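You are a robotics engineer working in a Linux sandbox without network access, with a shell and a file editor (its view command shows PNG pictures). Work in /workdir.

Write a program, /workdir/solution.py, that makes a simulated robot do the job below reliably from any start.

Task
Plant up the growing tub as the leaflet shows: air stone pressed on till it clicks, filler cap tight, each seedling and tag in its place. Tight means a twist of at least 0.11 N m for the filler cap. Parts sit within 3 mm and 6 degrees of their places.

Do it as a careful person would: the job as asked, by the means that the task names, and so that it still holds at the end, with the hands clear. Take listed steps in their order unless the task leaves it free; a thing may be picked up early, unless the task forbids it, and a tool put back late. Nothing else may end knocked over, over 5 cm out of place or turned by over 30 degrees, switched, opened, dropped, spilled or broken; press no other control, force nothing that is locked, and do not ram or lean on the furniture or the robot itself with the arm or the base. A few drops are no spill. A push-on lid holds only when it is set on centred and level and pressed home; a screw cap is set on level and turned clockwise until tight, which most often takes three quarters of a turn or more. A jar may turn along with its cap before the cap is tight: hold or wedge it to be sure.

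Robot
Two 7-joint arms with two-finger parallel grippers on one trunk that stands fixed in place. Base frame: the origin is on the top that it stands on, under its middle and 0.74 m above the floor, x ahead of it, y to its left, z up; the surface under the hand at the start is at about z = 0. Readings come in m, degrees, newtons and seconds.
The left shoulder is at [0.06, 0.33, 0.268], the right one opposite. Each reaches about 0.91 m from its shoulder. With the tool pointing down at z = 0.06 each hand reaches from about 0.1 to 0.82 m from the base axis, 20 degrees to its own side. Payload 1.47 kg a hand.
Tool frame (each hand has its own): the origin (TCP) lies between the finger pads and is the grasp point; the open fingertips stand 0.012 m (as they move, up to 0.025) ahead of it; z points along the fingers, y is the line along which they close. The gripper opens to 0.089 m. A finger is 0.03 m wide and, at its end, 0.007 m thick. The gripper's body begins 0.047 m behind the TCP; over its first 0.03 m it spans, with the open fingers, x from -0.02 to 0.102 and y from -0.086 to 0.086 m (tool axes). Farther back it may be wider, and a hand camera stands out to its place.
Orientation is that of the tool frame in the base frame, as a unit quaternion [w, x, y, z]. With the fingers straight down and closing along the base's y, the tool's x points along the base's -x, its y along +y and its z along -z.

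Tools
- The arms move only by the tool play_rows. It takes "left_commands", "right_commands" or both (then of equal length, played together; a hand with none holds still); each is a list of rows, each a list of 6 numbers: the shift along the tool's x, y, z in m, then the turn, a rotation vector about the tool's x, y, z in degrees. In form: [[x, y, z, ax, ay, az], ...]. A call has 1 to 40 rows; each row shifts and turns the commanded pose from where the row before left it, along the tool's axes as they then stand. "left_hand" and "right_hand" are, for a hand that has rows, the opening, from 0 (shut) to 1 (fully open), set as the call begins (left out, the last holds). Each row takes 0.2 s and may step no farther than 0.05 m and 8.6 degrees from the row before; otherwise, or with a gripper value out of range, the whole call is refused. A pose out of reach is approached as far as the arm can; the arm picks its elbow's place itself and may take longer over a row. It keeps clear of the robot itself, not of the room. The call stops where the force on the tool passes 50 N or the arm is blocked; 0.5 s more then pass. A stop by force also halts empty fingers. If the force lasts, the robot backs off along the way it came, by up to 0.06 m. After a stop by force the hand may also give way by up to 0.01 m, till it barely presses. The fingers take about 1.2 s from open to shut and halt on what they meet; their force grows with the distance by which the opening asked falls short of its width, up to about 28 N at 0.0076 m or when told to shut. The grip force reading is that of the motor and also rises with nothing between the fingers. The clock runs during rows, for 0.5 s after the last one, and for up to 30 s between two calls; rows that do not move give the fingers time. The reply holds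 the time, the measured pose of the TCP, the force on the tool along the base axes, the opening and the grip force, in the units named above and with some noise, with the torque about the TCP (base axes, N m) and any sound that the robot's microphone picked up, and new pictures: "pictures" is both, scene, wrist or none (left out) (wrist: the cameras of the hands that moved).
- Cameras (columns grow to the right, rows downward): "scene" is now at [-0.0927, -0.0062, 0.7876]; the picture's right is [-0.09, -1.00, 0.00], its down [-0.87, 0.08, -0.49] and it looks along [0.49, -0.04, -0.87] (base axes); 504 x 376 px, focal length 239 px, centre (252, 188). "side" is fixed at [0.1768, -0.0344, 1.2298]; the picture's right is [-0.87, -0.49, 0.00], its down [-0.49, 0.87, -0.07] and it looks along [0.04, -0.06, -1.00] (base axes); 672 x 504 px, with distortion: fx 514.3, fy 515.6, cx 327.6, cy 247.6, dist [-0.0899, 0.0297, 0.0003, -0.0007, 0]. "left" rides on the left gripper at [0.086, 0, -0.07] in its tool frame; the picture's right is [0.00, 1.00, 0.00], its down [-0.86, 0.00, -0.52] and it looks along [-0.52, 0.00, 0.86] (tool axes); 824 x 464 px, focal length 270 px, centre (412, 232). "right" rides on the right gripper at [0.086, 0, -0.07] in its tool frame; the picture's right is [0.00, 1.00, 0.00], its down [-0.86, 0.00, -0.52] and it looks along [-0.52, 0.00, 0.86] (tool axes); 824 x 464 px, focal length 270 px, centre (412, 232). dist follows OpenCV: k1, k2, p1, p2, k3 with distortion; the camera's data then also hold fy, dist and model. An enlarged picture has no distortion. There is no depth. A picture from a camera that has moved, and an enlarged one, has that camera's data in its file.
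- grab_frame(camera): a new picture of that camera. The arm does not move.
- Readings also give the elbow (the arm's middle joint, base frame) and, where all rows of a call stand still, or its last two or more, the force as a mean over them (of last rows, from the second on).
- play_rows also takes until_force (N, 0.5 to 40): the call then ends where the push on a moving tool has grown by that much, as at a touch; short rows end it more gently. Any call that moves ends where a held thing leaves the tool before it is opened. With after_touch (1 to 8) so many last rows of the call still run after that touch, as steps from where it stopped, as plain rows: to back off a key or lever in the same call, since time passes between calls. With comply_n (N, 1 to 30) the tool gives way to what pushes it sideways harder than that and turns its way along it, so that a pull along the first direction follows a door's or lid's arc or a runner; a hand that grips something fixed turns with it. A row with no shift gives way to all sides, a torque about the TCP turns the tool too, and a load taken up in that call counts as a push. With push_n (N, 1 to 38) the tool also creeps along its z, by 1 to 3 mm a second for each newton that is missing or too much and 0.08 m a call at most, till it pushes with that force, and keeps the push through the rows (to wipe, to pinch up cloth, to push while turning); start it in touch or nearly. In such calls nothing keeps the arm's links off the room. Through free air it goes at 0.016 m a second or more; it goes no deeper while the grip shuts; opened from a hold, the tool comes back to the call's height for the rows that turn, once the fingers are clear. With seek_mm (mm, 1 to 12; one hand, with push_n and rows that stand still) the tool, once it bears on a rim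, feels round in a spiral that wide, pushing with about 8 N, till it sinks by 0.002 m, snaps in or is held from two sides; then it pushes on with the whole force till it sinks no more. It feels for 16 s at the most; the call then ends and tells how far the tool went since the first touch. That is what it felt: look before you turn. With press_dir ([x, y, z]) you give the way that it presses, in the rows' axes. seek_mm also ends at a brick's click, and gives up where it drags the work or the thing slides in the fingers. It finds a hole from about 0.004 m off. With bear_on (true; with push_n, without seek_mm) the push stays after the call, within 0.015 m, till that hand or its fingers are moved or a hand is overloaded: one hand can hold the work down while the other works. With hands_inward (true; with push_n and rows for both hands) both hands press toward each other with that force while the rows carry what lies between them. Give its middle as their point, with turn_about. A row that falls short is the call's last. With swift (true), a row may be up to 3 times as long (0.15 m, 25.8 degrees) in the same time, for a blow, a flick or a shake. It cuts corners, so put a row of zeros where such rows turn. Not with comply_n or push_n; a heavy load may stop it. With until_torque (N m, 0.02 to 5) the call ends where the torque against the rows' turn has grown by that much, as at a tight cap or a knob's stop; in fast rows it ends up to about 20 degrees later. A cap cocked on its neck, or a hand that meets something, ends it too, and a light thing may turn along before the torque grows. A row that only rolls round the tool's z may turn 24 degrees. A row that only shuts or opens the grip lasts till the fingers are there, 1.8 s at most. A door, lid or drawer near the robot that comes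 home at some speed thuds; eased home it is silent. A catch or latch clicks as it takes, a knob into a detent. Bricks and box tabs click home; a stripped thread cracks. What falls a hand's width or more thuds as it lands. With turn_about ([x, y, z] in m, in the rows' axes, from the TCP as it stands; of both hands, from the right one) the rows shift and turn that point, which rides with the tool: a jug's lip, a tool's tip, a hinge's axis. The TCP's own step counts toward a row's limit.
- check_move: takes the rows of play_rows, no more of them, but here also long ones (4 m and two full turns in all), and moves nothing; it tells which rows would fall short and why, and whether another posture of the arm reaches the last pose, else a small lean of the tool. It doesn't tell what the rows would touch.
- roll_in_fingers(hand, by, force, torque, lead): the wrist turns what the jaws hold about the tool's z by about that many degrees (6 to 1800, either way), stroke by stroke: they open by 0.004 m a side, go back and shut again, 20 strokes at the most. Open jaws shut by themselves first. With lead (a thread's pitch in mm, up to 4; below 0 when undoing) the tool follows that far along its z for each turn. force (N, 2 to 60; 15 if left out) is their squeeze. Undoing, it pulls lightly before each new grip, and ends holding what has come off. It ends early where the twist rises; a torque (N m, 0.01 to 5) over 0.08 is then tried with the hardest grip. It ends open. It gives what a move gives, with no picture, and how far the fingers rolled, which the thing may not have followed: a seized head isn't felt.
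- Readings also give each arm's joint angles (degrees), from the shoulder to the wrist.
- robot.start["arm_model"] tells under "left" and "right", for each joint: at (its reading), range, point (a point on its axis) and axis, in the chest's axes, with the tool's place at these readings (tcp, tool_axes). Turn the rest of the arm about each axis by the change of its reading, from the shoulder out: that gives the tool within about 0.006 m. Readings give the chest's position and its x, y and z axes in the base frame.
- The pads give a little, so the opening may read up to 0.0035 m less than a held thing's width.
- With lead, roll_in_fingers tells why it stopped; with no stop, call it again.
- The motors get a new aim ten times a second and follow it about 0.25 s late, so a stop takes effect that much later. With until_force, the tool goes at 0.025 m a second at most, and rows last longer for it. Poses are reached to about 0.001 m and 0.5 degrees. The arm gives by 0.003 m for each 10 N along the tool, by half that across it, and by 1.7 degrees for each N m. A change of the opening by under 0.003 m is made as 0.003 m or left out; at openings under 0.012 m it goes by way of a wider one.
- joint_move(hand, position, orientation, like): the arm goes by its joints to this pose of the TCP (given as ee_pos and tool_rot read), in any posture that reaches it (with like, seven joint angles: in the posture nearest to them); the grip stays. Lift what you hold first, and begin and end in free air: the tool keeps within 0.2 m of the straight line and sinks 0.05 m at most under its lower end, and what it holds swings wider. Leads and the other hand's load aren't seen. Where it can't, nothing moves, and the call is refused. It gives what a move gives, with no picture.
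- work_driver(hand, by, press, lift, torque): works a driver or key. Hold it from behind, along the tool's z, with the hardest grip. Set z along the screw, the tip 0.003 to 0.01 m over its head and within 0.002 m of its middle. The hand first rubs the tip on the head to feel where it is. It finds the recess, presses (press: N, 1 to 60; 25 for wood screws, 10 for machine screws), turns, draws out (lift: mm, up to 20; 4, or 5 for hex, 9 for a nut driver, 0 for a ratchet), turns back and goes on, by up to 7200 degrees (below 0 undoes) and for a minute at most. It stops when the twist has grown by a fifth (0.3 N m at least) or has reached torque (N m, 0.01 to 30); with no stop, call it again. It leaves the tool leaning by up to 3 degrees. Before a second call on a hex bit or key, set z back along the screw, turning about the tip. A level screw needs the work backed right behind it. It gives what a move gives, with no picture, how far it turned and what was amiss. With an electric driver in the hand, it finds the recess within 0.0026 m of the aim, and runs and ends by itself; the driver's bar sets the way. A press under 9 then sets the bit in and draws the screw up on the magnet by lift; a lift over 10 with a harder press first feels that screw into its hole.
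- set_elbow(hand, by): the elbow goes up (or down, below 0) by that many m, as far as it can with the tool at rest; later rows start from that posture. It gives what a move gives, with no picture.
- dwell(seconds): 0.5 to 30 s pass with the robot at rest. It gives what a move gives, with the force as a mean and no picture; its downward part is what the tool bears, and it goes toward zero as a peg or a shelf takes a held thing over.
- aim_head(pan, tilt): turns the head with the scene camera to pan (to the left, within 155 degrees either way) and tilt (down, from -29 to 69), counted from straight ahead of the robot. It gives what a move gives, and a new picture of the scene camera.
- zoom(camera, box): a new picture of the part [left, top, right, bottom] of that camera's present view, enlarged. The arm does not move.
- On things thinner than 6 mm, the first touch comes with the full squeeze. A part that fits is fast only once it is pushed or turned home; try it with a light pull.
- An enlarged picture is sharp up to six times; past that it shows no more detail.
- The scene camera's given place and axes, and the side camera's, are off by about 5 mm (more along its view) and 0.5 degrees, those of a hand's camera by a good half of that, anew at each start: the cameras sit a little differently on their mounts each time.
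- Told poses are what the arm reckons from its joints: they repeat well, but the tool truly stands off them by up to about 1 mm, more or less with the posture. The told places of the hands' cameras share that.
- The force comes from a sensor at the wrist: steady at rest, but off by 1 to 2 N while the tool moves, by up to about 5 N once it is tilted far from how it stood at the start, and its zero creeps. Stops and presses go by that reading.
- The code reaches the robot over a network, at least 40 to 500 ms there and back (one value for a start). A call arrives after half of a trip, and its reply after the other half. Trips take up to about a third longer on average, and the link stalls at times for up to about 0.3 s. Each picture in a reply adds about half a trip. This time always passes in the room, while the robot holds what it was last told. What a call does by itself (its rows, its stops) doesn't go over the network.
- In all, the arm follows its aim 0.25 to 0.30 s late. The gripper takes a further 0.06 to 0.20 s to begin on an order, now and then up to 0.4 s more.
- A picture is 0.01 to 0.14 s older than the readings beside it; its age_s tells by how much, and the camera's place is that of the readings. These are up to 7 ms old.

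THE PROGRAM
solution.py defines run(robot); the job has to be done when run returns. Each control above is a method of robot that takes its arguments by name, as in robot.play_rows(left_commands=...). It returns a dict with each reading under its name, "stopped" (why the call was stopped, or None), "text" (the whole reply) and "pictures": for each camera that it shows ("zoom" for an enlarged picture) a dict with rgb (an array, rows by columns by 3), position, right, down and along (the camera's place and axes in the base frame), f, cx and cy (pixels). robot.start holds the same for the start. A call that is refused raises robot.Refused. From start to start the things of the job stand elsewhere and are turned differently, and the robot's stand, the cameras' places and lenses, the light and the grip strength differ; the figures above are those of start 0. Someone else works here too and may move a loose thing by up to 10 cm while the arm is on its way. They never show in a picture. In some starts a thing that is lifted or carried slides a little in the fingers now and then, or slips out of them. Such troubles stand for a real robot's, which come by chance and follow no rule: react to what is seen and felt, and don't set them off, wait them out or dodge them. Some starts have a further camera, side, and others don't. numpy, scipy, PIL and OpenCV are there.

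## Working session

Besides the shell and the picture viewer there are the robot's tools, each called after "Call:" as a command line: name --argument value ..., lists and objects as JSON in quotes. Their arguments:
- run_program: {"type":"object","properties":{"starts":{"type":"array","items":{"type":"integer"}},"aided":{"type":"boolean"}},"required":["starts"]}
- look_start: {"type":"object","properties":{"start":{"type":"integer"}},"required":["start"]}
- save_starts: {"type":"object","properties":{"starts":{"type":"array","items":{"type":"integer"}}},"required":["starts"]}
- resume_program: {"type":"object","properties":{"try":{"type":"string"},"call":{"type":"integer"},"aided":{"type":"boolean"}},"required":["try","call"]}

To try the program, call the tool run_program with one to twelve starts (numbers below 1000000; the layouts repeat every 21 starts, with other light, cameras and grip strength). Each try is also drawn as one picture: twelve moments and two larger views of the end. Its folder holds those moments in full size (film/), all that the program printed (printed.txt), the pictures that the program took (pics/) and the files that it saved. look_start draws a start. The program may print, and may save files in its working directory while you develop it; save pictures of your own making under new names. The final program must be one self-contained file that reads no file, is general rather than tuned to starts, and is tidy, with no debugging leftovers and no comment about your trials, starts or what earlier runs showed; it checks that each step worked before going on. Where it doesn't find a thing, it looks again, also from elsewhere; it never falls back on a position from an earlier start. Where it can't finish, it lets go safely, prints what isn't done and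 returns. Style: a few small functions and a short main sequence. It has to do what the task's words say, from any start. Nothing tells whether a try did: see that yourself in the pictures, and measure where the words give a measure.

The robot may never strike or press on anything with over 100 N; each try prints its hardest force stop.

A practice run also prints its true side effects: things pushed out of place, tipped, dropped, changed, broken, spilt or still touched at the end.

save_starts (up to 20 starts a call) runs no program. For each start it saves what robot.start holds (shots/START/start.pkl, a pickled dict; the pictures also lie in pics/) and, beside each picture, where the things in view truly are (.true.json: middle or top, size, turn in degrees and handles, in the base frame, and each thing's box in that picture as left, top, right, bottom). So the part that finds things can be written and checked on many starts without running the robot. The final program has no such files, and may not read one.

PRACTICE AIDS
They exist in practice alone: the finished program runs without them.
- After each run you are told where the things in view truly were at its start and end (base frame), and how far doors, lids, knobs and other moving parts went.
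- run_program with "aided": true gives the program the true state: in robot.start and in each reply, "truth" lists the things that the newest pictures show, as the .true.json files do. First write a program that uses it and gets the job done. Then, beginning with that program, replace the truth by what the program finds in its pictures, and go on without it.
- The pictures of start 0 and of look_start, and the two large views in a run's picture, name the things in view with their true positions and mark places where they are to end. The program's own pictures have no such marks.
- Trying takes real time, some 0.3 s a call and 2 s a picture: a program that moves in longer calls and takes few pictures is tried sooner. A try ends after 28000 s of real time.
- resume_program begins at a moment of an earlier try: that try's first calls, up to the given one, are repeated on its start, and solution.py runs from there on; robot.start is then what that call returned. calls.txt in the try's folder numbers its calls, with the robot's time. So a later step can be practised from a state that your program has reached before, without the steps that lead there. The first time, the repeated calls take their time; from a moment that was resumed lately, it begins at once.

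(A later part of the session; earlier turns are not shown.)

```bash
cd /workdir && cat src/g_find.py
```

```text
# ---------------------------------------------------------------- finding things

PROUD = {CAP: 0.006, STONE: 0.002}
SUNK = {POT: 0.027, GREEN: 0.036, PURPLE: 0.036, ORANGE: 0.016, WHITE: 0.016}
LETTER = grid((0, 0.053), 0.008, 0.009, 0, 0.002)[..., [0, 2, 1]].reshape(-1, 3)
MARGINS = np.vstack([slab(0.0115, 0, 0.043, 0.053, 0.063), slab(0.003, 0, 0.022, 0.028, 0.034)])
SNUG = [0.002, 0.002, 0.0005, 2, 3, 4]


def level(play):
    """How far a fit may move something that stays on its ground."""
    return [play, play, 0, 400 * play, 0, 0]


def bare_outlines(room, thing):
    """A thing's outlines, less those that its seated parts cover, and with the air stone on its barb."""
    parts = [part for part in room.things if part.base is thing and not part.away]
    outlines = thing.kind.outlines[:1] + [(body, name) for body, name in thing.kind.outlines[1:] if all(
        norm(body.mean(0)[:2] - part.offset[:2, 3]) > 0.01 for part in parts)]
    return outlines + [(moved(part.offset, STONE.outlines[0][0]), None) for part in parts if part.kind is STONE]


def locate(room, thing, views):
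    """Measure a thing where it is thought to stand. The last view has to bear that out, unless it is hidden there."""
    outlines = bare_outlines(room, thing)
    if thing.kind is not LID and room.ground(thing.kind, thing.middle) > 0.006 * (thing.kind is TUB):
        outlines = [(body, None) for body, _ in outlines]
    fits = [fit(views, outlines, thing.pose, level(0.01), 0.01)]
    if thing.kind.round and fits[0][1][-1] < 0.8:
        fits += [fit(views, outlines, pose(*shift) @ thing.pose, level(0.004), 0.004)
                 for shift in [(0, 0), *ring(0.005, 0, count=5)]]
    T, shares = max(fits, key=lambda option: np.nansum(option[1]) / len(views) - 15 * apart(option[0], thing.pose))
    NOTE("locate", thing, T, shares)
    if shares[-1] < 0.33:
        raise Setback(f"the {thing.kind.name} is not where it was")
    thing.offset = T


def signed(kind, T, views):
    """How plainly a part's sign shows where it should, from -0.2 to 0.1."""
    if not kind.sign:
        return 0
    name, *points = kind.sign
    facing = [view for view in views if points[0][0, 2] > 0 or unit((inv(T) @ view.told)[:3, 3])[2] < -0.35]
    shown = [[hue(name, view.colours(moved(T, spots)[None])) for spots in points] for view in facing]
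    marks = np.array([np.percentile(inner, 80) - outer.mean() for inner, outer in shown])
    return np.nan_to_num(np.nanmean(np.clip(marks - 0.26, -0.2, 0.1)))


def lettered(thing, views):
    """How plainly a dark letter shows on the plain face of a tag, from -0.4 to 0.1."""
    if thing.kind not in TAGS:
        return 0
    facing = [view for view in views if abs(unit(view.told[:3, 3] - thing.middle) @ thing.pose[:3, 1]) > 0.3]
    shown = [[hue("dark", view.colours(moved(thing.pose, spots)[None])) for spots in (LETTER, MARGINS)] for view in facing]
    marks = np.array([np.percentile(letter, 85) - np.percentile(margins, 80) for letter, margins in shown])
    return np.nan_to_num(np.clip(2 * np.nanmedian(marks) - 0.5, -0.4, 0.1), nan=-0.4)


def off_tone(thing, views):
    """How far the colour inside a loose part's outline is from its own, from 0 to 1."""
    if not thing.kind.tone:
        return 0
    body = moved(thing.pose, BLADE[0][0][1]) if thing.kind in TAGS else thing.body
    spots = [0.6 * silhouette(body, view.told[:3, 3], 24)[0] + 0.4 * body.mean(0) for view in views]
    errors = np.vstack([view.colours(points[None])[0] for view, points in zip(views, spots)]) - thing.kind.tone
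    errors -= 0.87 * errors.mean(1, keepdims=True)
    return np.nan_to_num(np.clip(2 * np.nanpercentile(norm(errors, axis=1), 30) - 0.24, 0, 1), nan=1)


def likeness(guess, views, spread):
    """How well the pictures that show the place bear out a guess about a part, and the pose that fits them best."""
    floor = SUNK.get(guess.kind, 0) if guess.base else 0
    outlines = [(np.maximum(body, [-1, -1, floor]), None) for body, _ in guess.kind.outlines]
    T, shares = fit(views, outlines, guess.pose, spread, 0.004 + spread[0])
    hidden = np.isnan(shares).sum()
    shares = np.sort(np.nan_to_num(shares))[min(hidden, len(views) // 2):]
    return shares[len(shares) // 3:].mean() - 0.004 * hidden ** 2 + signed(guess.kind, T, views), T


def explore(room):
    """Look over the bench with both hand cameras, each time from somewhat other places."""
    views, shift = [], (0, -12, 8)[next(room.rounds) % 3]
    for arm in reversed(room.arms):
        own = []
        for posture in room.lookouts(arm, np.array([60, 35, 10, -20]) + shift) + [arm.rest]:
            room.travel(arm, posture)
            own.append(room.look(arm))
        bench = grid((0.25, 0.3 * arm.foot[1, 3]), 0.2, 0.33, 0, 0.01)
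        arm.grey = arm.grey + np.nanmedian([view.colours(bench) for view in own], axis=(0, 1, 2))
        views += own
    return views


def look_around(room, arm, place):
    """Pictures of a place from three sides, each from high up and from as low as the hand can go."""
    stand_offs = [(0.04, 0), (0.04, 0.04), (0.04, 0.08), (0.1, 0.085), (0.16, 0.11)]
    turns, backs, rises = np.array([(turn, *stand_off) for stand_off in stand_offs for turn in TURNS]).T
    tools = np.array([place @ pose(yaw=turn) @ pose(back, 0, rise, roll=180) for turn, back, rise in zip(turns, backs, rises)])
    postures, scores = stances(room, arm, tools, FULL_GAP)
    picks, views, spread = [], [], np.where(scores > 0.003, 120.0, -999)
    while len(picks) < 3 and spread.max() > 20:
        picks.append((spread - 500 * rises + 1000 * scores).argmax())
        spread = np.minimum(spread, np.abs(wrapped(turns - turns[picks[-1]])))
    for i in sorted(picks, key=lambda i: postures[i, 6]):
        with suppress(Setback):
            room.travel(arm, postures[i])
            views.append(room.look(arm))
            if tools[i, 2, 3] < arm.hover - 0.03:
                arm.lower(tools[i], FULL_GAP)
                views.append(room.look(arm))
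                arm.rise()
    return views


def sightings(room, thing, views, centre, half_x, half_y):
    """Where and how a lost thing may be lying in an area, best first, with the scores."""
    found, others = [], [other for other in room.things if not other.away and other is not thing]
    taken = room.fixtures + [solid for other in others if other.kind is LEAFLET for solid in other.blocks()]
    levels = {0} | {room.ground(thing.kind, other.middle) for other in others if other.kind in (TUB, LID)}
    for z, (kind, frame) in itertools.product(levels, resting(thing.kind)):
        for score, T in candidates(kind, views, centre, half_x, half_y, z):
            for turn in (0, 180)[:2 - kind.round]:
                guess = Thing(thing.kind, T @ pose(yaw=turn) @ frame)
                if (room.ground(thing.kind, guess.middle) == z and ground_gap(guess.middle[None], taken) > 0
                        and not is_other(guess, others)):
                    found.append((score + signed(thing.kind, guess.pose, views), guess))
    return sorted(found, key=lambda entry: -entry[0])


def is_other(guess, others):
    """Whether a small part that is known already stands at that place."""
    return any(norm((other.middle - guess.middle)[:2 if other.kind is guess.kind else 3]) < 0.022
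               for other in others if other.kind.radius < 0.03)


def leaning_lids(views, place):
    """Guesses for a lid that may have come down on the edge of something."""
    for _, T in candidates(LID, views, place[:2, 3], 0.25, 0.25, 0.045)[:3]:
        for outlines, reach in ((LID.outlines[:1], 0.04), (LID.outlines[:5], 0.02)):
            T = fit(views, outlines, T, [0.03] * 3 + [15] * 3, reach)[0]
        yield Thing(LID, T)


def weigh(room, guess, views, loose):
    """Fit a guess to the pictures, on its ground or seat or else loosely. Returns its score and the fitted guess."""
    if guess.base:
        score, T = likeness(guess, views, SNUG if loose else level(0.001))
        if loose and guess.kind in TAGS:
            guess = replace(guess, offset=inv(guess.base.pose) @ T)
        return (score + 0.02 * loose + lettered(guess, views)) * (loose or apart(T, guess.pose) < 0.003), guess
    score, T = likeness(guess, views, [0.006] * 3 + [10] * 3 if loose else level(0.006))
    guess = Thing(guess.kind, T)
    sunk = guess.body[:, 2].min() < room.ground(guess.kind, guess.middle) - 0.006 and guess.kind is not LID
    return score - 0.05 * loose + lettered(guess, views) - off_tone(guess, views) - sunk, guess


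def seated(room, thing, views, place, reach):
    """Guesses for a thing that sits in a free seat nearby or, for a tag, is caught in its mouth."""
    kind = thing.kind
    seats = [seat for seat in room.vacant(thing) if seat.base and apart(seat.pose, place) < reach]
    for base in {seat.base for seat in seats if kind is not LID}:
        base.offset = fit(views, bare_outlines(room, base), base.pose, level(0.01), 0.01)[0]
    guesses = [replace(seat, offset=seat.offset @ pose(z=PROUD.get(kind, 0), pitch=lean))
               for seat in seats for lean in ((0, -7, 7) if kind in TAGS else (0,))]
    return guesses + [Thing(kind, seat.pose @ pose(z=0.01, roll=lean))
                      for seat in seats for lean in (-45, -32, -19, 19, 32, 45) if kind in TAGS]


def recognise(room, thing, views, place):
    """The best guess of how a thing lies near a place, and how well the pictures bear it out."""
    kind, half = thing.kind, 0.09 + thing.kind.radius
    guesses = seated(room, thing, views, place, half)
    for view in views:
        view.screens = [solid for other in room.all(TUB, LID) if kind is not LID for solid in other.blocks()]
    for _, guess in sightings(room, thing, views, place[:2, 3], half, half)[:64 if kind in TAGS else 12]:
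        lying = kind.round and 1 < tilt(guess.pose) < 179
        guesses += [guess.spun(turn) for turn in ((0, 45, 90, 135) if lying else (0,))]
    options = [(0, None)] + [weigh(room, guess, views, False) for guess in guesses]
    if max(score for score, _ in options) < 0.8 + 0.1 * (kind in TAGS):
        guesses += leaning_lids(views, place) if kind is LID else []
        options += [weigh(room, guess, views, True) for guess in guesses]
    return max(options, key=lambda option: option[0])


def identify(room, thing, places):
    """Look closely at one place after another till it is plain how a thing lies. Returns whether it was found."""
    best, best_guess = 0.7, None
    for place in places:
        place, views = pose(*place[:2, 3], room.ground(thing.kind, place[:3, 3]) + 0.09 + thing.kind.radius / 2), []
        for arm in sorted(room.arms, key=lambda arm: abs(apart(arm.foot, place) - 0.4)):
            views += look_around(room, arm, place) if len(views) < 3 else []
        score, guess = recognise(room, thing, views, place) if views else (0, None)
        NOTE("identify", thing, guess.pose if guess else place, score, len(views), guess.base.kind.name if guess and guess.base else "")
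        if score > best:
            best, best_guess = score, guess
        if best > 0.82 + 0.03 * thing.mishaps or best_guess and best_guess.base:
            break
    if best_guess:
        thing.offset, thing.base, thing.away = best_guess.offset, best_guess.base, False
    return best_guess is not None


def search(room, thing, views):
    """Find a lost thing: where the wide views show its like, where it was last, or in a free seat."""
    leads = sightings(room, thing, views, *room.bench) + [(0.8, thing)] + [(0.5, seat) for seat in room.vacant(thing)]
    places = []
    for _, lead in sorted(leads, key=lambda lead: 0.5 * apart(lead[1].pose, thing.pose) - lead[0]):
        places += [pose(*lead.middle)] * all(apart(lead.pose, place) > 0.06 for place in places)
    identify(room, thing, places[:7])


def take_stock(room, views):
    """Find the large things anew, and mark the small ones as away that don't show where they were."""
    taken = list(room.fixtures)
    for kind in (TUB, LID, LEAFLET, HOLDER, CAP, STONE, GREEN, PURPLE, POT):
        wanted = [thing for thing in room.all(kind) if not thing.base and not (thing.away and room.job)]
        found = wanted and candidates(kind, views, *room.bench, wanted[0].pose[2, 3])
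        for thing in wanted:
            small = kind.radius < 0.03
            reach = 0.015 if small and room.job else 9
            T = next((T for score, T in found if score > 0.55 and apart(T, thing.pose) < reach
                      and ground_gap(T[None, :3, 3], taken) > 0.012), None)
            if T is None and not small and not room.job:
                raise Setback(f"the {kind.name} is not in sight")
            if T is not None:
                T = T @ pose(yaw=180 * (kind is not LEAFLET and T[:3, 0] @ thing.pose[:3, 0] < 0))
                thing.offset = fit(views, bare_outlines(room, thing), T, level(0.01), 0.012)[0]
            thing.away = T is None and small
            taken += thing.blocks()


def list_tags(holder, views):
    """The holder's four tags; the two redder ones are the orange ones."""
    places = [pose(x, 0, 0.012) for x in (-0.072, -0.024, 0.024, 0.072)]
    head = grid((0, 0), 0.01, 0.01, 0, 0.004)[..., [0, 2, 1]] + [0, 0, 0.053]
    redness = [np.nanmedian([hue("red", view.colours(moved(holder.pose @ place, head))) for view in views])
               for place in places]
    return [Thing(ORANGE if rank >= 2 else WHITE, place, holder)
            for place, rank in zip(places, np.argsort(np.argsort(redness)))]


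def calibrate(room, arm, far_views):
    """Learn how a hand's camera sits, from pictures of the tub or the lid."""
    thing = min(room.all(TUB, LID), key=lambda thing: apart(arm.foot, thing.pose) + 0.15 * (thing.kind is LID))
    views = look_around(room, arm, thing.pose @ pose(z=thing.kind.height + 0.07))
    own = [view for view in far_views if view.arm is arm]
    thing.offset, shares = fit(own + views, thing.kind.outlines, thing.pose, level(0.01), 0.01, calibrate=arm)
    NOTE("calibrate", thing, thing.pose, shares.round(2), arm.mount)
    if not shares[-len(views):].min() > 0.4:
        raise Setback(f"the {thing.kind.name} did not stay where it was")
    return views


def face_tube(tub, views):
    """Turn the tub's frame so that its air tube leads off along +y."""
    ridges = []
    for side in (1, -1):
        strip = hue("bright", mosaic(views, moved(tub.pose, grid((0, 0.038 * side), 0.014, 0.016, 0.009, 0.002))))
        ridges.append(np.nanmean(strip[3:-3].max(0) - np.maximum(strip[0], strip[-1])))
    tub.offset = tub.offset @ pose(yaw=180 * int(np.argmax(ridges)))
    NOTE("tube", tub, tub.pose, *ridges)


def list_job(tub, lid):
    """The leaflet's steps, in order. The lid's frame has the air tube at +y once it is on."""
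    return ([Thing(STONE, pose(z=0.018), tub), Thing(LID, pose(z=0.075), tub), Thing(CAP, pose(z=0.025), lid)]
            + [Thing(POT, pose(x, y, -0.012), lid) for x, y in HOLES]
            + [Thing(PURPLE if y > 0 else GREEN, pose(x, y, -0.009), lid) for x, y in HOLES]
            + [Thing(ORANGE if x > 0 else WHITE, pose(x, y, 0.014), lid) for x, y in SLOTS])


def survey(room):
    """Find all parts, calibrate both cameras and list the job."""
    kinds = [TUB, LID, HOLDER, LEAFLET, CAP, STONE] + [GREEN, PURPLE] * 2 + [POT] * 4
    tub, lid, holder, *_ = room.things = [Thing(kind, pose(0.3), away=True) for kind in kinds]
    room.explored = False
    views = explore(room)
    take_stock(room, views)
    room.things += list_tags(holder, views)
    room.explored, room.in_doubt = True, any(thing.away for thing in room.things)
    face_tube(tub, [view for arm in room.arms for view in calibrate(room, arm, views)])
    room.job, room.stands = list_job(tub, lid), [replace(thing) for thing in room.all(LID, *TAGS)]


def regroup(room, needed):
    """Look over the bench again and find whatever has moved, slipped or fallen."""
    views = explore(room)
    take_stock(room, views)
    for thing in room.things:
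        if thing.away:
            search(room, thing, views)
    room.in_doubt = False
    if any(thing.away for thing in room.all(needed)):
        raise Setback(f"a {needed.name} is not in sight")
```

```bash
cd /workdir && cat src/h_steps.py; cat tmp/dbg.py; cat tmp/probe_drop3.py; cat tmp/sv.py tmp/s4.py tmp/mk.py
```

```text
# ---------------------------------------------------------------- handling

NEAR = 0.042
PATIENCE = 30
NUDGES = [(0, 0), *ring(0.002, 0, count=6)[[0, 3, 1, 4, 2, 5]]]


def holds(carry):
    return abs(carry.arm.read("finger_gap") - carry.width) < min(0.005, 0.6 * carry.width)


def check_hold(carry):
    if not holds(carry):
        raise Setback(f"the {carry.seat.kind.name} is not in the fingers")


def grip_seen(carry, view):
    """The grip as the picture shows it: the part may have slid between the fingers."""
    kind, tool = carry.seat.kind, carry.arm.tool
    if kind in TAGS:
        spread = [0, 0.001, 0, 0, 0, 0] if carry.width == kind.width else [0.002, 0.001, 0.001, 0, 4, 2]
    else:
        spread = [0.001] * 3 + [2 * (kind is LID)] * 2 + [0]
    outlines = [(body, None) for body, _ in kind.outlines]
    T, shares = fit([view], outlines, tool @ inv(carry.grip), spread, 0.006, axes=tool)
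    NOTE("in hand", Thing(kind, tool @ inv(carry.grip)), T, shares)
    if kind is LID and not shares[0] > 0.7:
        raise Setback("the lid has shifted in the fingers")
    return inv(T) @ tool if shares[0] > 0.7 else carry.grip


def take(room, thing, carry):
    """Go down over a thing, measuring it on the way, and take hold of it."""
    arm, kind, views = carry.arm, thing.kind, []
    room.travel(arm, carry.first)
    top = kind.height - kind.grip_height if thing.upright else 0.03
    for rise in (0.06, 0.02):
        arm.reach(pose(z=top + rise) @ thing.pose @ carry.grip, carry.gap)
        views.append(room.look(arm))
        locate(room, thing.base or thing, views)
    if thing.flat:
        arm.reach(pose(z=0.003) @ thing.pose @ carry.grip, carry.width + 0.007)
        arm.press(4, 14)
        arm.slide(pose(z=-0.0015) @ arm.tool)
    else:
        arm.reach(thing.pose @ carry.grip)
    arm.play([STILL], gap=0)
    check_hold(carry)
    footprint = silhouette(kind.outlines[0][0], np.array([0, 0, 99]), 24)[0] * [1, 1, 0]
    arm.load = [np.c_[moved(inv(carry.grip), footprint), np.full(len(footprint), 0.01)]]


def settle(arm, seat, grip):
    """Let a held thing down gently. Where it catches, press lightly, then try a little aside, and last feel round."""
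    kind = seat.kind
    home = (seat.pose @ grip)[2, 3] + (0.02 if not seat.base else 0.009 if kind in TAGS else PROUD.get(kind, 0) + 0.003)
    for nudge in NUDGES:
        if arm.lower(pose(z=-0.01) @ seat.pose @ pose(*nudge) @ grip, force=2.5, step=0.00125) < 0.001:
            raise Setback(f"the {kind.name} finds nothing to rest on")
        NOTE("short", seat, arm.tool @ inv(grip))
        if pressed := seat.base and arm.tool[2, 3] > home - 0.008 * (kind in TAGS):
            arm.press(8, 12)
            NOTE("short", seat, arm.tool @ inv(grip))
        seated = arm.tool[2, 3] < home
        if pressed or not seated:
            arm.slide(pose(z=0.0045) @ arm.tool, 0.002)
        if seated:
            return
    arm.press(10, 2, seek_mm=4)
    NOTE("short", seat, arm.tool @ inv(grip))
    if arm.tool[2, 3] > home + 0.002:
        raise Setback(f"the {kind.name} does not go into its place")


def bring(room, carry):
    """Carry the held thing over its seat, measure both, and set it in."""
    arm, seat, views = carry.arm, carry.seat, []
    arm.rise()
    room.travel(arm, carry.last)
    for near in (False, True):
        check_hold(carry)
        views.append(room.look(arm))
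        grip = grip_seen(carry, views[-1])
        if seat.base and seat.kind is not LID:
            in_front = [Thing(seat.kind, arm.tool @ inv(grip))] + [part for part in room.things if part.base is seat.base]
            views[-1].screens = [solid for part in in_front if part.kind is not TUB for solid in part.blocks()]
            locate(room, seat.base, views)
        if not near:
            arm.lower(pose(z=NEAR) @ seat.pose @ grip)
    arm.clicked = False
    settle(arm, seat, grip)
    check_hold(carry)


def press_home(arm):
    for force in (22, 32):
        arm.press(force, 12)
        if arm.clicked:
            return
    raise Setback("the air stone did not click")


def screw_tight(arm):
    """Turn the cap till the torque is reached. A cap that jams early or never tightens is undone again."""
    rolled, tight = 0, False
    while not tight and rolled < 1500:
        reply = arm.call("roll_in_fingers", hand=arm.side, by=900, force=20, torque=0.2, lead=3)
        rolled, tight = rolled + max(float(reply["fingers rolled"]), 100), "torque asked for" in reply["text"]
        NOTE("rolled", rolled, arm.tool[2, 3] * 1000)
    if not tight or rolled < 400:
        arm.call("roll_in_fingers", hand=arm.side, by=-min(rolled + 200, 1000), force=20, lead=-3)
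        raise Setback("the filler cap did not screw down")


def put_back(room, thing, carry):
    """Take a thing that is still held back to where it came from, or else set it down gently."""
    try:
        check_hold(carry)
        bring(room, carry)
    except Setback:
        if holds(carry):
            carry.arm.lower(at_height(carry.arm.tool, 0.02), force=3)
    thing.offset, thing.base = carry.arm.tool @ inv(carry.grip), None


def check_seat(room, arm, thing, fallen):
    """Look whether a thing sits as it was put; in doubt, look more closely how it lies."""
    view = room.look(arm)
    if thing.kind is LID:
        T, shares = fit([view], LID.outlines, thing.pose, [0.01, 0.01, 0.005, 4, 2, 2])
        NOTE("check", thing, T, shares)
        if not (shares[0] > 0.7 and abs(T[2, 3] - thing.pose[2, 3]) < 0.003 and tilt(T) < 1.2):
            raise Setback("the lid does not sit level")
        return
    score, T = likeness(thing, [view], SNUG)
    NOTE("check", thing, T, score)
    if (fallen or score < 0.62) and not identify(room, thing, [thing.pose]):
        raise Setback(f"the {thing.kind.name} is not where it was put")


def transfer(room, thing, carry):
    """Make one carry, fasten what needs it, let go and check the result."""
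    arm, seat = carry.arm, carry.seat
    fasten = seat.base and {STONE: press_home, CAP: screw_tight}.get(thing.kind)
    if seat.base and thing.kind is LID:
        locate(room, seat.base, look_around(room, arm, seat.pose @ pose(z=0.07)))
    try:
        take(room, thing, carry)
        origin, thing.away = replace(thing), True
        bring(room, carry)
        if fasten:
            fasten(arm)
    except Setback:
        if arm.load:
            put_back(room, thing, replace(carry, seat=origin, last=carry.first))
        raise
    finally:
        arm.let_go(carry.width + NARROW)
    thing.offset, thing.base, thing.away = seat.offset, seat.base, False
    if not fasten:
        check_seat(room, arm, thing, not origin.upright)


def shove(room, thing, arm, posture, tool, shift):
    """Push a thing into the open with shut fingers, and see how it lies then."""
    room.travel(arm, posture)
    try:
        arm.reach(tool, gap=0)
        arm.slide(pose(*shift) @ tool, 0.01, until_force=8)
        thing.offset = at_height(pose(*(arm.tool - tool)[:3, 3]), 0) @ thing.offset
        arm.slide(pose(*-0.008 * unit(shift)) @ arm.tool, 0.004)
    finally:
        arm.rise()
    if not identify(room, thing, [thing.pose]):
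        raise Setback(f"the {thing.kind.name} is not where it was pushed")


def advance(room, seat):
    """Find what is lost, or else bring a part nearer to a seat. After a setback, the parts concerned count as lost."""
    spare = [thing for thing in room.all(seat.kind) if not thing.away and not any(map(thing.fills, room.job))]
    if room.in_doubt or not spare:
        return regroup(room, seat.kind)
    thing = min(spare, key=lambda thing: (thing.mishaps // 3, thing.upright, apart(thing.pose, seat.pose)))
    try:
        carry = plan(room, thing, seat)
        hemmed_in = carry.score < -0.015 + 0.004 * thing.mishaps and not thing.base and not thing.flat
        if push := hemmed_in and plan_shove(room, thing):
            NOTE("SHOVE", thing.kind.name, push[0].side, push[3], carry.score * 1000)
            return shove(room, thing, *push)
        if not carry.arm:
            raise Setback(f"no hand can take the {thing.kind.name} to its place")
        NOTE("CARRY", thing.kind.name, carry.arm.side, tilt(thing.pose), "->", tilt(carry.seat.pose), "lean", 180 - tilt(thing.pose @ carry.grip), 180 - tilt(carry.seat.pose @ carry.grip), carry.score * 1000, (carry.gap - carry.width) * 1000)
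        transfer(room, thing, carry)
    except Setback as setback:
        thing.mishaps += 1
        room.in_doubt = True
        for part in [thing] + [pot for pot in room.all(POT) if apart(pot.pose, seat.pose) < 0.01]:
            part.away |= not isinstance(setback, Refusal)
        raise


def open_seat(room):
    """The first seat of the job that is not filled. Once the lid is on, the tub is measured by its lid."""
    for seat in room.job:
        thing = next((thing for thing in room.things if thing.fills(seat)), None)
        if thing is None:
            return seat
        if thing.kind is LID and not seat.base.base:
            thing.offset, thing.base = seat.pose, None
            seat.base.offset, seat.base.base = inv(seat.offset), thing
    return None


def plant(room):
    """Work through the job in its order, by stopovers and through setbacks."""
    effort = Counter()
    while seat := open_seat(room):
        if effort[seat] > PATIENCE:
            raise Setback(f"the {seat.kind.name} could not be put in its place")
        try:
            advance(room, seat)
            effort[seat] += 1
        except Setback as setback:
            print("SETBACK", setback)
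            effort[seat] += 3


def start(room):
    for _ in range(4):
        try:
            room.make_way()
            return survey(room)
        except Setback as setback:
            print("SETBACK", setback)
    raise Setback("the parts could not be found")


def run(robot):
    warnings.simplefilter("ignore", RuntimeWarning)
    room = Room(robot)
    try:
        start(room)
        plant(room)
    except Setback as setback:
        undone = [seat.kind.name for seat in room.job if not any(thing.fills(seat) for thing in room.things)]
        print(f"Stopped: {setback}. Not done: {', '.join(undone) or 'the whole job'}.")
    for arm in room.arms:
        with suppress(Setback):
            room.rest(arm)
    REC.grab_frame(camera="scene")


# ---- test harness
import pickle, time, traceback, warnings
warnings.simplefilter("ignore"); np.set_printoptions(linewidth=400, suppress=True)
LIMIT = 1100; LOG = []; NOTES = []; REC = None
_print = print; _file = open('notes.txt', 'w')
def print(*a, **k): _print(*a, file=_file, flush=True)
TN={'tub':'growing tub','lid':'tub lid','green seedling':'green basil seedling','purple seedling':'purple basil seedling','orange tag':'experiment tag','white tag':'control tag'}
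def NOTE(what, *a):
    out = f'[{len(LOG) - 1}] {what}'
    if a and isinstance(a[0], Thing):
        th, T = a[0], a[1]; D = inv(th.pose) @ T; a = a[2:]
        NOTES.append((len(LOG) - 1, what, th.kind.name, th.pose.copy(), T.copy()))
        out += f' {th.kind.name} d={np.round((T - th.pose)[:3, 3] * 1e3, 1)} {heading(D[:3, 0]):.1f}/{tilt(T):.1f}'
        X = [t for t in (REC.truth or []) if t['name'] == TN.get(th.kind.name, th.kind.name)]
        if X and what != 'short':
            c = (T @ pose(0, 0.008 * (th.kind is TUB), th.kind.height / 2))[:3, 3]
            t = min(X, key=lambda t: norm(c - t['centre'])); e = c - t['centre']
            out += f' ERR={np.round(e * 1e3, 1)} tilt {t["tilt"]}' + ('' if th.kind.round else f' yaw {wrapped(heading(T[:3, 0]) - t["yaw"], 180):.1f}')
    print(out, *[np.round(x, 4 if np.ndim(x) else 2) if not isinstance(x, str) else x for x in a], flush=True)
class Rec:
    def __init__(s, robot):
        s.seen = {}; s.r = robot; s.start = robot.start; s.Refused = robot.Refused
        LOG.append(('start', {}, robot.start)); s.truth = robot.start.get('truth')
    def __getattr__(s, name):
        def f(**kw):
            if len(LOG) > LIMIT: raise SystemError('call limit')
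            try: r = getattr(s.r, name)(**kw)
            except s.r.Refused as e:
                print('   REFUSED', name, e, kw.get('like')); raise
            q = dict(r)
            q['pictures'] = {k: dict(p, rgb=cv2.imencode('.jpg', p['rgb'], [1, 95, cv2.IMWRITE_JPEG_SAMPLING_FACTOR, cv2.IMWRITE_JPEG_SAMPLING_FACTOR_444])[1]) for k, p in r.get('pictures', {}).items()}
            LOG.append((name, kw, q)); s.truth = r.get('truth') or s.truth; s.seen.update({(t['name'], round(t['centre'][0], 2), round(t['centre'][1], 2)): t for t in r.get('truth', [])})
            extra = [l[:150] for l in r.get('text', '').split('\n') if 'heard' in l or 'reach' in l or 'left the' in l]
            if r.get('stopped') or extra: print('     [%d] t=%s' % (len(LOG) - 1, r.get('t')), name, str(r.get('stopped')).split(': ', 1)[-1][:45], [e for e in extra if e[:7] != 'stopped'])
            return r
        return f
_run = run
def run(robot):
    global REC
    REC = Rec(robot); t0 = time.time()
    try: _run(REC)
    except Exception: print(traceback.format_exc())
    finally:
        pickle.dump(LOG, open('log.pkl', 'wb')); pickle.dump(NOTES, open('notes.pkl', 'wb'))
        _print('calls', len(LOG), 't', LOG[-1][2].get('t'), 'real', round(time.time() - t0))
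STATES = {}
_advance = advance
def advance(room, seat):
    ix = lambda t: None if t is None else room.things.index(t)
    enc = lambda ts: [(t.kind.name, t.offset.tolist(), ix(t.base), t.away) for t in ts]
    STATES[len(LOG) - 1] = dict(things=enc(room.things), job=enc(room.job), stands=enc(room.stands), end=float(room.end),
        arms=[(a.mount.tolist(), a.grey.tolist(), a.rest.tolist(), [s.tolist() for s in a.snags]) for a in room.arms],
        model=REC.start["arm_model"], chest=list(REC.start["chest position"]))
    pickle.dump(STATES, open('states.pkl', 'wb'))
    return _advance(room, seat)
def restore(robot, S):
    import types
    robot.start = dict(robot.start, arm_model=S["model"], pictures={"right": None}); robot.start["chest position"] = S["chest"]
    g = globals(); g["bench_end"] = lambda v: S["end"]; view = Room.view; Room.view = lambda *a: None
    room = Room(robot); Room.view = view; room.explored = True
    K = {k.name: k for k in (TUB, LID, LEAFLET, HOLDER, CAP, STONE, GREEN, PURPLE, POT, ORANGE, WHITE)}
    for name in ("things", "job", "stands"):
        setattr(room, name, [Thing(K[n], np.array(o), None, away) for n, o, b, away in S[name]])
        for t, (_, _, b, _) in zip(getattr(room, name), S[name]): t.base = None if b is None else room.things[b]
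    for a, (m, gr, r, sn) in zip(room.arms, S["arms"]): a.mount, a.grey, a.rest, a.snags = np.array(m), np.array(gr), np.array(r), [np.array(s) for s in sn]
    return room

_bring = bring; DROPPED = set(); P_DROP = 0.3; LIMIT = 1500; PLAIN_RUNS = [1.5105, 0.6811, 2.5588, 2.2523, 1.613]; _plain = _run
def bring(room, carry):
    arm, kind = carry.arm, carry.seat.kind
    key = (kind.name, *carry.seat.pose[:2, 3].round(2))
    if not carry.seat.base or carry.seat.base.kind is HOLDER or key in DROPPED: return _bring(room, carry)
    DROPPED.add(key)
    if RNG.random() > P_DROP * (0.5 if kind is LID else 1.8 if kind in TAGS else 1): return _bring(room, carry)
    mode = RNG.choice(["low", "high", "way", "way", "moving", "over"]); gap = carry.width + 0.02
    if mode == "low": arm.slide(at_height(arm.tool, arm.tool[2, 3] + RNG.uniform(0.04, 0.12)), 0.02)
    else: arm.rise()
    q0 = arm.read("joint angles")
    if mode in ("way", "moving"):
        q = q0 + RNG.uniform(0.1, 0.8) * (carry.last - q0)
        if room.margin(arm, np.linspace(q0, q, 20), gap, load=arm.load).min() > 0.004: arm.swing(q)
    if mode == "over": room.travel(arm, carry.last)
    if mode == "moving":
        goal = arm.tool; goal[:2, 3] += unit((carry.seat.pose - goal)[:2, 3]) * 0.04; arm.slide(goal, 0.012, gap=gap)
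    else: arm.play([STILL] * 3, gap=gap)
    arm.play([STILL], gap=0)
    print("DROP", kind.name, mode, arm.tool[:3, 3].round(3))
    check_hold(carry)
def _run(robot):
    global RNG, P_DROP
    RNG = np.random.default_rng(0)
    if round(float(sum(robot.start["pictures"]["scene"]["position"])), 4) in PLAIN_RUNS:
        P_DROP = 0; print("PLAIN"); return _plain(robot)
    RNG = np.random.default_rng(int(abs(robot.start["left_ee_pos"][0] * 1e4 + sum(robot.start["pictures"]["scene"]["position"]) * 1e5)))
    globals()["PATIENCE"] = 15
    room = Room(robot); start(room)
    for _ in range(4):
        try: plant(room); break
        except Setback as s:
            seat = open_seat(room); print("GAVE UP", s); REC.grab_frame(camera="scene")
            if seat.kind is LID: return
            lost = [t for t in room.things if t.away and t.kind is seat.kind] or [t for t in room.all(seat.kind) if not any(map(t.fills, room.job))][:1]
            room.things = [t for t in room.things if t not in lost[:1]]
            room.job = [j for j in room.job if j is not seat and not (seat.kind is POT and apart(j.pose, seat.pose) < .01)]
    REC.grab_frame(camera="scene")
import sys,types,glob,warnings,time; sys.path.insert(0,'/workdir/tmp')
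from logs import *; from truths import truth; from PIL import Image
warnings.simplefilter('ignore')
for f in sorted(glob.glob('/workdir/src/*.py')): exec(compile(open(f).read(),f,'exec'))
def replay(d,upto=None):
    """room and all views of a run"""
    L=load(d); st=L[0][2]; room=Room(types.SimpleNamespace(start=st)); rd=room.arms[0].readings; V=[]
    for i,(n,kw,r) in enumerate(L[:upto]):
        rd.update(r)
        for a in room.arms:
            if a.side in r.get('pictures',{}): V.append(room.view(a,r['pictures'][a.side])); V[-1].i=i; V[-1].truth=r.get('truth',[]); V[-1].gap=a.read('finger_gap')
    return room,V,L
def survey(s):
    room,V,L=replay(sorted(glob.glob(f'/workdir/runs/01[12]_start{s}'))[-1].split('/')[-1])
    for a in room.arms:
        c=np.concatenate([v.colours(grid((.25,a.foot[1,3]*.3),.2,.33,0,.01)).reshape(-1,3) for v in V if v.arm is a]); a.grey=np.nanmedian(c,0)
    tr={}
    for n,kw,r in L:
        for t in r.get('truth',[]): tr[(t['name'],tuple(np.round(t['centre'],2)))]=t
    return room,V,list(tr.values())
END=[-.55,-.85,-.55,-.85,-.45,-.65,-.45,-.85,-.65,-.75,-.55,-.85,-.85,-.55,-.75,-.55,-.55,-.45,-.45,-.85,-.45]
NAMES={'tub':'growing tub','lid':'tub lid','green seedling':'green basil seedling','purple seedling':'purple basil seedling','orange tag':'experiment tag','white tag':'control tag'}
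def picture(v,items=(),dim=True):
    im=(np.exp(v.layers[...,:3])-8).clip(0,255).astype(np.uint8)
    if dim: im[v.layers[...,3]<9]=im[v.layers[...,3]<9]*.75+20
    im=np.ascontiguousarray(im)
    for outl,T in items:
        for body,name in outl:
            P,_=silhouette(moved(T,body),v.camera()[:3,3],90); uv=v.project(P)
            for q in uv[np.abs(uv).max(1)<3000]: cv2.rectangle(im,(int(round(q[0])),int(round(q[1]))),(int(round(q[0])),int(round(q[1]))),(0,255,0),-1)
    return im
def sheet(ims,cols=4,sc=1,fn='/workdir/tmp/m.png'):
    ims=[cv2.resize(im,None,fx=sc,fy=sc,interpolation=cv2.INTER_AREA if sc<1 else cv2.INTER_NEAREST) for im in ims]
    while len(ims)%cols: ims.append(ims[0]*0)
    Image.fromarray(np.vstack([np.hstack(ims[i:i+cols]) for i in range(0,len(ims),cols)])).save(fn)
K={k.name:k for k in (TUB,LID,LEAFLET,HOLDER,CAP,STONE,GREEN,PURPLE,POT,ORANGE,WHITE)}
def NOTE(*a): pass
def full(d):
    """replay with mounts and notes"""
    import re,os
    room,V,L=replay(d); N=pickle.load(open(f'/workdir/runs/{d}/notes.pkl','rb'))
    f=f'/workdir/runs/{d}/notes.txt'; f=f if os.path.exists(f) else f'/workdir/runs/{d}/printed.txt'
    ms=[np.array(re.findall(r'\[([^\[]*)\]\s*$',l)[0].split(),float) for l in open(f) if ' calibrate ' in l]
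    for a,m in zip(room.arms,ms): a.mount=m
    return room,{v.i:v for v in V},L,N
def crop(v,T,items=(),h=80):
    c=v.project(T[None,:3,3])[0].astype(int); im=np.pad(picture(v,items),((300,300),(300,300),(0,0)))
    return im[c[1]+300-h:c[1]+300+h,c[0]+300-h:c[0]+300+h]
def greys(room,V):
    for a in room.arms:
        own=[v for v in V.values() if v.arm is a][1:6]; a.grey=np.nanmedian([v.colours(grid((.25,.3*a.foot[1,3]),.2,.33,0,.01)) for v in own],axis=(0,1,2))
def true_of(v,name,T):
    X=[t for t in v.truth if t['name']==NAMES.get(name,name)]
    return min(X,key=lambda t:norm(T[:2,3]-t['centre'][:2])) if X else None
class Lazy:
    """views on demand; room restored from the states of the run"""
    def __init__(s,d):
        import os
        s.L=L=pickle.load(open(f'/workdir/runs/{d}/log.pkl','rb')); s.d=d
        s.N=pickle.load(open(f'/workdir/runs/{d}/notes.pkl','rb'))
        f=f'/workdir/runs/{d}/states.pkl'; s.S=pickle.load(open(f,'rb')) if os.path.exists(f) else {}
        s.room=Room(types.SimpleNamespace(start=L[0][2])); s.rd=s.room.arms[0].readings
        s.ix={side:[i for i,(n,kw,r) in enumerate(L) if i and side in r.get('pictures',{})] for side in ('left','right')}
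        if s.S: s.at(min(s.S))
    def at(s,call):
        S=s.S[max(k for k in s.S if k<=call)]; room=s.room; room.explored=True
        for name in ("things","job","stands"):
            setattr(room,name,[Thing(K[n],np.array(o),None,away) for n,o,b,away in S[name]])
            for t,(_,_,b,_) in zip(getattr(room,name),S[name]): t.base=None if b is None else room.things[b]
        for a,(m,gr,r,sn) in zip(room.arms,S["arms"]): a.mount,a.grey,a.rest,a.snags=np.array(m),np.array(gr),np.array(r),[np.array(x) for x in sn]
        s.go(call); return room
    def go(s,i):
        for k in range(max(0,i-3),i+1): s.rd.update({a:b for a,b in s.L[k][2].items() if a!='pictures'})
    def __call__(s,i):
        s.go(i); r=s.L[i][2]
        side=[k for k in r['pictures'] if k in('left','right')][0]; p=dict(r['pictures'][side])
        if p['rgb'].ndim<3: p['rgb']=cv2.imdecode(p['rgb'],1)
        v=s.room.view(s.room.arms[side=='right'],p); v.i=i; v.truth=r.get('truth',[]); return v
    def views(s,a,b): return [s(i) for i in sorted(s.ix['left']+s.ix['right']) if a<=i<=b]
import sys; sys.path.insert(0,'/workdir/tmp')
from sv import *
np.set_printoptions(linewidth=200,suppress=True,precision=3)
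def parts(room,arm,Q,gap,load=()):
    centres, radii, links = arm.spheres(Q, gap, load); other=room.other(arm)
    theirs, tr, _ = other.spheres(other.rest[None], FULL_GAP)
    columns = [block(arm.foot, 0, 0, 0.34, 0.06), block(other.foot, 0, 0, 0.25, 0.052)]
    upper, wrist, lowest = slice(7), slice(links - 4, None), centres[..., 2] - radii
    o={f'fix{k}':clearance(centres,radii,[b]).min() for k,b in enumerate(room.fixtures)}
    for t in room.things:
        if t.blocks(): o[t.kind.name]=min(o.get(t.kind.name,9),clearance(centres,radii,t.blocks()).min())
    o.update(other=(spacing(centres, radii, theirs, tr) - 0.06).min(),self=spacing(centres[:, wrist], radii[wrist], centres[:, upper], radii[upper]).min(),col=clearance(centres[:, links:], radii[links:].clip(0.025), columns).min())
    return {k:round(float(v)*1000) for k,v in sorted(o.items(),key=lambda e:e[1])[:3]}
if __name__=='__main__':
    Z=Lazy('027_start94')
    for i in (351,372,695,697):
        room=Z.at(i-1); a=room.arms[1]; q0=a.read('joint angles'); q1=np.array(Z.L[i][1]['like'])
        print(i,q0,q1.round(),parts(room,a,np.linspace(q0,q1,50),.089),parts(room,a,q1[None],.089),'stop',parts(room,a,np.array(Z.L[i][2]['right_joint angles'])[None],.089))
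    for d,i in (('027_start68',1228),('027_start63',1370)):
        Z=Lazy(d); room=Z.at(i)
        print(d,room.end,sorted(Z.S)[-22:])
        for a in room.arms: print(a.read('joint angles'),a.read('ee_pos'),a.rest.round(),parts(room,a,a.read('joint angles')[None],.089),parts(room,a,a.rest[None],.089))
# mk.py RUN CALL probe.py : resume harness with STATE + probe body
import sys,pickle,glob
S=pickle.load(open(f'/workdir/runs/{sys.argv[1]}/states.pkl','rb'))
s=''.join(open(f).read() for f in sorted(glob.glob('/workdir/src/*.py')))+open('/workdir/tmp/dbg.py').read()
s+=f'\nSTATE = {S[int(sys.argv[2])]!r}\n'+open(sys.argv[3]).read()
open('/workdir/solution.py','w').write(s); compile(s,'s','exec')
```

```bash
cd /workdir && awk '/^\[256\]/,/^\[360\]/' runs/043_start92/notes.txt | cut -c1-200 | head -50; echo; awk '/^\[92\]/,/^\[230\]/' runs/043_start104/notes.txt | cut -c1-200 | head -50
```

```text
[256] check net pot d=[-0.2  1.1  0.7] -0.1/3.9 ERR=[0.4 0.7 0.6] tilt 0 1.0
[256] CARRY net pot right 0.0 -> 0.0 lean 0.0 0.0 13.44 26.0
[261] locate net pot d=[ 1.4 -0.4  0. ] 0.1/0.0 ERR=[ 0.1 -0.2  0. ] tilt 0 [1.]
[264] locate net pot d=[ 0.   0.2 -0. ] 0.3/0.0 ERR=[0.1 0.  0. ] tilt 0 [1. 1.]
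[271] in hand net pot d=[ 1.3 -1.8 -3.8] 0.0/0.1 ERR=[ 0.9 -1.4 -3.9] tilt 0 [0.8438]
[271] locate lid d=[0.1 1.4 0. ] 0.1/0.0 ERR=[ 0.2  1.  -0. ] tilt 0 yaw -0.1 [0.8656]
[274] in hand net pot d=[ 1.  -1.6 -3.7] -0.0/0.1 ERR=[ 0.8 -1.3 -3.7] tilt 0 [0.7656]
[274] locate lid d=[-0.1 -0.6  0. ] -0.0/0.0 ERR=[ 0.1  0.4 -0. ] tilt 0 yaw -0.1 [0.8063 0.5307]
     [276] t=603.4 play_rows the force on the tool changed by as much as w []
[276] short net pot d=[ 0.9  0.3 -3.3] 0.2/0.1
[280] check net pot d=[0.1 0.6 0.5] -0.0/2.7 ERR=[-0.   0.5  0.4] tilt 0 1.0
[280] CARRY net pot right 0.0 -> 0.0 lean 0.0 0.0 13.74 26.0
[284] locate net pot d=[-2.9  0.7  0. ] 0.4/0.0 ERR=[ 0.6 -0.4  0. ] tilt 0 [1.]
[287] locate net pot d=[-0.1  0.1  0. ] 0.5/0.0 ERR=[ 0.5 -0.3  0. ] tilt 0 [1. 1.]
[294] in hand net pot d=[-0.8  0.2 -0.8] 0.0/0.0 ERR=[-0.9  0.   0.2] tilt 0 [0.9385]
[294] locate lid d=[1.2 1.7 0. ] 0.3/0.0 ERR=[ 1.3  2.1 -0. ] tilt 0 yaw 0.2 [0.881]
[297] in hand net pot d=[-0.2  0.  -0.3] -0.0/0.1 ERR=[0.2 0.1 0.7] tilt 0 [0.8154]
[297] locate lid d=[-0.  -0.1  0. ] 0.0/0.0 ERR=[ 1.3  2.1 -0. ] tilt 0 yaw 0.3 [0.891  0.1836]
[301] in hand net pot d=[-0.2  0.4 -0.5] 0.0/0.3 ERR=[ 0.1  0.3 -0.5] tilt 1 [0.9231]
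[304] in hand net pot d=[-0.4  0.2 -0.6] -0.0/0.4 ERR=[-0.3  0.1  0.3] tilt 0 [0.9385]
     [306] t=663.2 play_rows the force on the tool changed by as much as w []
[306] short net pot d=[ 0.3 -0.4  0.1] -0.2/0.2
SETBACK the lid is not where it was
[351] identify net pot d=[ 0.5  0.1 -0.6] -4.3/0.0 ERR=[0.6 0.1 0. ] tilt 0 0.98 6 
[351] CARRY net pot right 0.0 -> 0.0 lean 0.0 0.0 13.75 26.0
[356] locate net pot d=[ 0.3 -0.5  0. ] 1.7/0.0 ERR=[ 0.9 -0.4  0. ] tilt 0 [1.]
[359] locate net pot d=[-0.   0.2  0. ] -0.8/0.0 ERR=[ 0.9 -0.2  0. ] tilt 0 [1. 1.]
[366] in hand net pot d=[-0.9  0.1 -0.5] -0.0/0.1 ERR=[-0.6  0.1 -0.2] tilt 0 [0.8906]
[366] locate lid d=[0.5 1.8 0. ] 0.3/0.0 ERR=[1.4 1.9 0. ] tilt 0 yaw 0.2 [0.891]
[369] in hand net pot d=[-0.4 -0.2 -0.3] -0.0/0.0 ERR=[ 0.3 -0.6 -0.4] tilt 0 [0.8594]
[369] locate lid d=[-0.1 -0.   0. ] 0.0/0.0 ERR=[1.3 1.9 0. ] tilt 0 yaw 0.3 [0.901  0.1802]
[373] in hand net pot d=[-0.6  0.9 -0.1] 0.0/0.4 ERR=[ 0.1 -0.1 -0. ] tilt 0 [0.8923]
[376] in hand net pot d=[-0.4  0.5 -0.4] 0.0/0.1 ERR=[ 0.1  0.3 -0.3] tilt 0 [0.9385]
     [378] t=800.1 play_rows the force on the tool changed by as much as w []
[378] short net pot d=[ 0.3 -0.6  0.1] 0.1/0.1
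SETBACK the lid is not where it was
[423] identify net pot d=[ 0.   0.5 -0.4] -0.8/0.0 ERR=[0.6 0.3 0. ] tilt 0 0.96 6 
[423] CARRY net pot right 0.0 -> 0.0 lean 0.0 0.0 13.75 26.0
[428] locate net pot d=[ 0.5 -0.5  0. ] -0.2/0.0 ERR=[ 1.2 -0.2  0. ] tilt 0 [1.]
[431] locate net pot d=[-0.1  0.   0. ] -0.7/0.0 ERR=[ 1.1 -0.2  0. ] tilt 0 [1. 1.]
[438] in hand net pot d=[-0.4 -0.1 -0.8] -0.0/0.2 ERR=[-0.3  0.2  0.3] tilt 0 [0.9062]
[438] locate lid d=[0.6 1.5 0. ] 0.3/0.0 ERR=[1.6 1.7 0. ] tilt 0 yaw 0.2 [0.8988]
[441] in hand net pot d=[ 0.1 -0.2 -0. ] 0.0/0.3 ERR=[0.3 0.2 0. ] tilt 0 [0.7846]
[441] locate lid d=[-0.1  0.   0. ] 0.0/0.0 ERR=[1.5 1.8 0. ] tilt 0 yaw 0.2 [0.8988 0.2024]
[445] in hand net pot d=[-0.5  0.5 -0.6] -0.0/0.3 ERR=[0.  0.3 0.4] tilt 0 [0.8769]
[448] in hand net pot d=[-0.2  0.5 -0.4] 0.0/0.2 ERR=[-0.5  0.5 -0. ] tilt 0 [0.8923]
     [450] t=945.8 play_rows the force on the tool changed by as much as w []
[450] short net pot d=[ 0.3 -0.2 -0.1] -0.1/0.3
SETBACK the lid is not where it was
[495] identify net pot d=[-0.1  0.4 -0.2] 1.7/0.0 ERR=[0.6 0.5 0. ] tilt 0 0.99 6 

[92] CARRY lid left 0.0 -> 0.0 lean 0.0 0.0 14.35 26.0
[113] locate tub d=[-0.9  0.1  0. ] 0.0/0.0 ERR=[-1.1 -0.7 -0.5] tilt 0 yaw 0.1 [0.9795 0.9205 0.9178 0.8857 0.9182 0.8202]
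[117] locate lid d=[1.3 1.9 0. ] 0.2/0.0 ERR=[-0.1 -0.9  0. ] tilt 0 yaw -0.2 [0.9971]
[120] locate lid d=[-0.1 -0.   0. ] 0.0/0.0 ERR=[-0.2 -0.9  0. ] tilt 0 yaw -0.2 [0.9971 0.9727]
[128] in hand lid d=[-0.6 -0.2  0.6] -0.1/0.3 ERR=[-0.1 -0.9  0.4] tilt 0 yaw -0.3 [0.8931]
[131] in hand lid d=[-0.4 -0.4  1.1] -0.2/0.3 ERR=[-0.9 -0.9  0.9] tilt 0 yaw 0.2 [0.9549]
     [133] t=259.6 play_rows the force on the tool changed by as much as w []
[133] short lid d=[ 0.4  0.1 12.4] 0.2/0.3
[134] short lid d=[ 1.9 -1.2 12.3] 0.3/0.3
     [137] t=266.5 play_rows the force on the tool changed by as much as w []
[137] short lid d=[ 2.6 -0.9 12.4] 0.1/0.1
[138] short lid d=[ 3.5 -1.9 12. ] 0.3/0.4
     [141] t=273.3 play_rows the force on the tool changed by as much as w []
[141] short lid d=[-1.3 -0.1 12. ] -0.2/0.2
[142] short lid d=[ 0.1 -1.8 12. ] -0.2/0.2
     [145] t=280.1 play_rows the force on the tool changed by as much as w []
[145] short lid d=[ 1.5  0.9 11.8] -0.1/0.3
[146] short lid d=[ 3.2 -0.5 11.8] -0.1/0.7
     [149] t=286.9 play_rows the force on the tool changed by as much as w []
[149] short lid d=[-0.6 -1.5 11.8] -0.1/0.1
[150] short lid d=[ 0.9 -3.1 11.7] 0.1/0.0
     [153] t=293.7 play_rows the force on the tool changed by as much as w []
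[153] short lid d=[-1.1  1.1 11.6] 0.1/0.0
[154] short lid d=[ 0.3  0.2 11.6] 0.1/0.4
     [157] t=300.5 play_rows the force on the tool changed by as much as w []
[157] short lid d=[ 1.2 -1.9 11.7] 0.1/0.0
[158] short lid d=[ 2.4 -2.9 11.3] 0.0/0.2
[160] short lid d=[ 2.2 -2.   9. ] -0.5/0.4
[165] in hand lid d=[-1.1 -0.4  2.7] -8.8/0.3 ERR=[-0.2 -0.4  1.1] tilt 0 yaw -0.3 [0.9885]
[168] in hand lid d=[-1.3 -0.8  3. ] -8.8/0.2 ERR=[-0.6 -0.1  1.5] tilt 0 yaw -0.2 [0.9885]
     [170] t=348.4 play_rows the force on the tool changed by as much as w []
[170] short lid d=[ 0.  -0.4  1.4] -0.0/0.4
SETBACK the lid does not go into its place
[205] identify lid d=[-1.5 -0.9  1.4] -8.8/0.2 ERR=[-1.3 -1.5 -0.3] tilt 0 yaw -0.2 0.93 4 
[205] SHOVE lid left [-0.0212  0.0212  0.    ] -1000
[227] identify lid d=[-70.   94.7   0.3] -137.3/0.0 ERR=[-92.6 114.1   0. ] tilt 0 yaw 42.5 0.47 4 
SETBACK the lid is not where it was pushed
[259] identify lid d=[ 21.4 -21.1   0.1] 0.0/0.1 ERR=[-1.2 -1.7 -0.2] tilt 0 yaw -0.2 0.9 4 
[259] SHOVE lid left [-0.0159  0.0122  0.    ] -1000
     [263] t=578.1 play_rows the force on the tool changed by as much as w []
SETBACK something is in the way of the left hand
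[298] identify lid d=[-0.2  0.3  0. ] -0.1/0.3 ERR=[-1.4 -1.3 -0.2] tilt 0 yaw -0.3 0.94 4 
[298] SHOVE lid left [-0.0183  0.0238  0.    ] -1000
[320] identify lid d=[-73.2  92.    0.2] 42.9/0.0 ERR=[-92.8 113.9  -0. ] tilt 0 yaw 42.6 0.48 4 
SETBACK the lid is not where it was pushed
[352] identify lid d=[ 18.3 -23.6  -0.1] 0.1/0.1 ERR=[-1.3 -1.6 -0.3] tilt 0 yaw -0.2 0.91 4 
[373] identify lid d=[-71.1  94.5   0.2] -139.3/0.0 ERR=[-90.7 116.4   0. ] tilt 0 yaw 40.5 0.34 6 
[380] identify lid d=[-137.8 -424.3   75.2] -70.7/0.0 ERR=[-157.3 -402.4   75. ] tilt 0 yaw -70.9 0.33 3 tub
[401] identify lid d=[-72.6  91.7   0.2] 43.2/0.0 ERR=[-92.2 113.5   0. ] tilt 0 yaw 42.9 0.35 6 
[414] identify lid d=[-71.1  94.1  -2.5] 40.4/1.7 ERR=[-90.8 116.6  -2.7] tilt 0 yaw 40.1 0.44 4 
```

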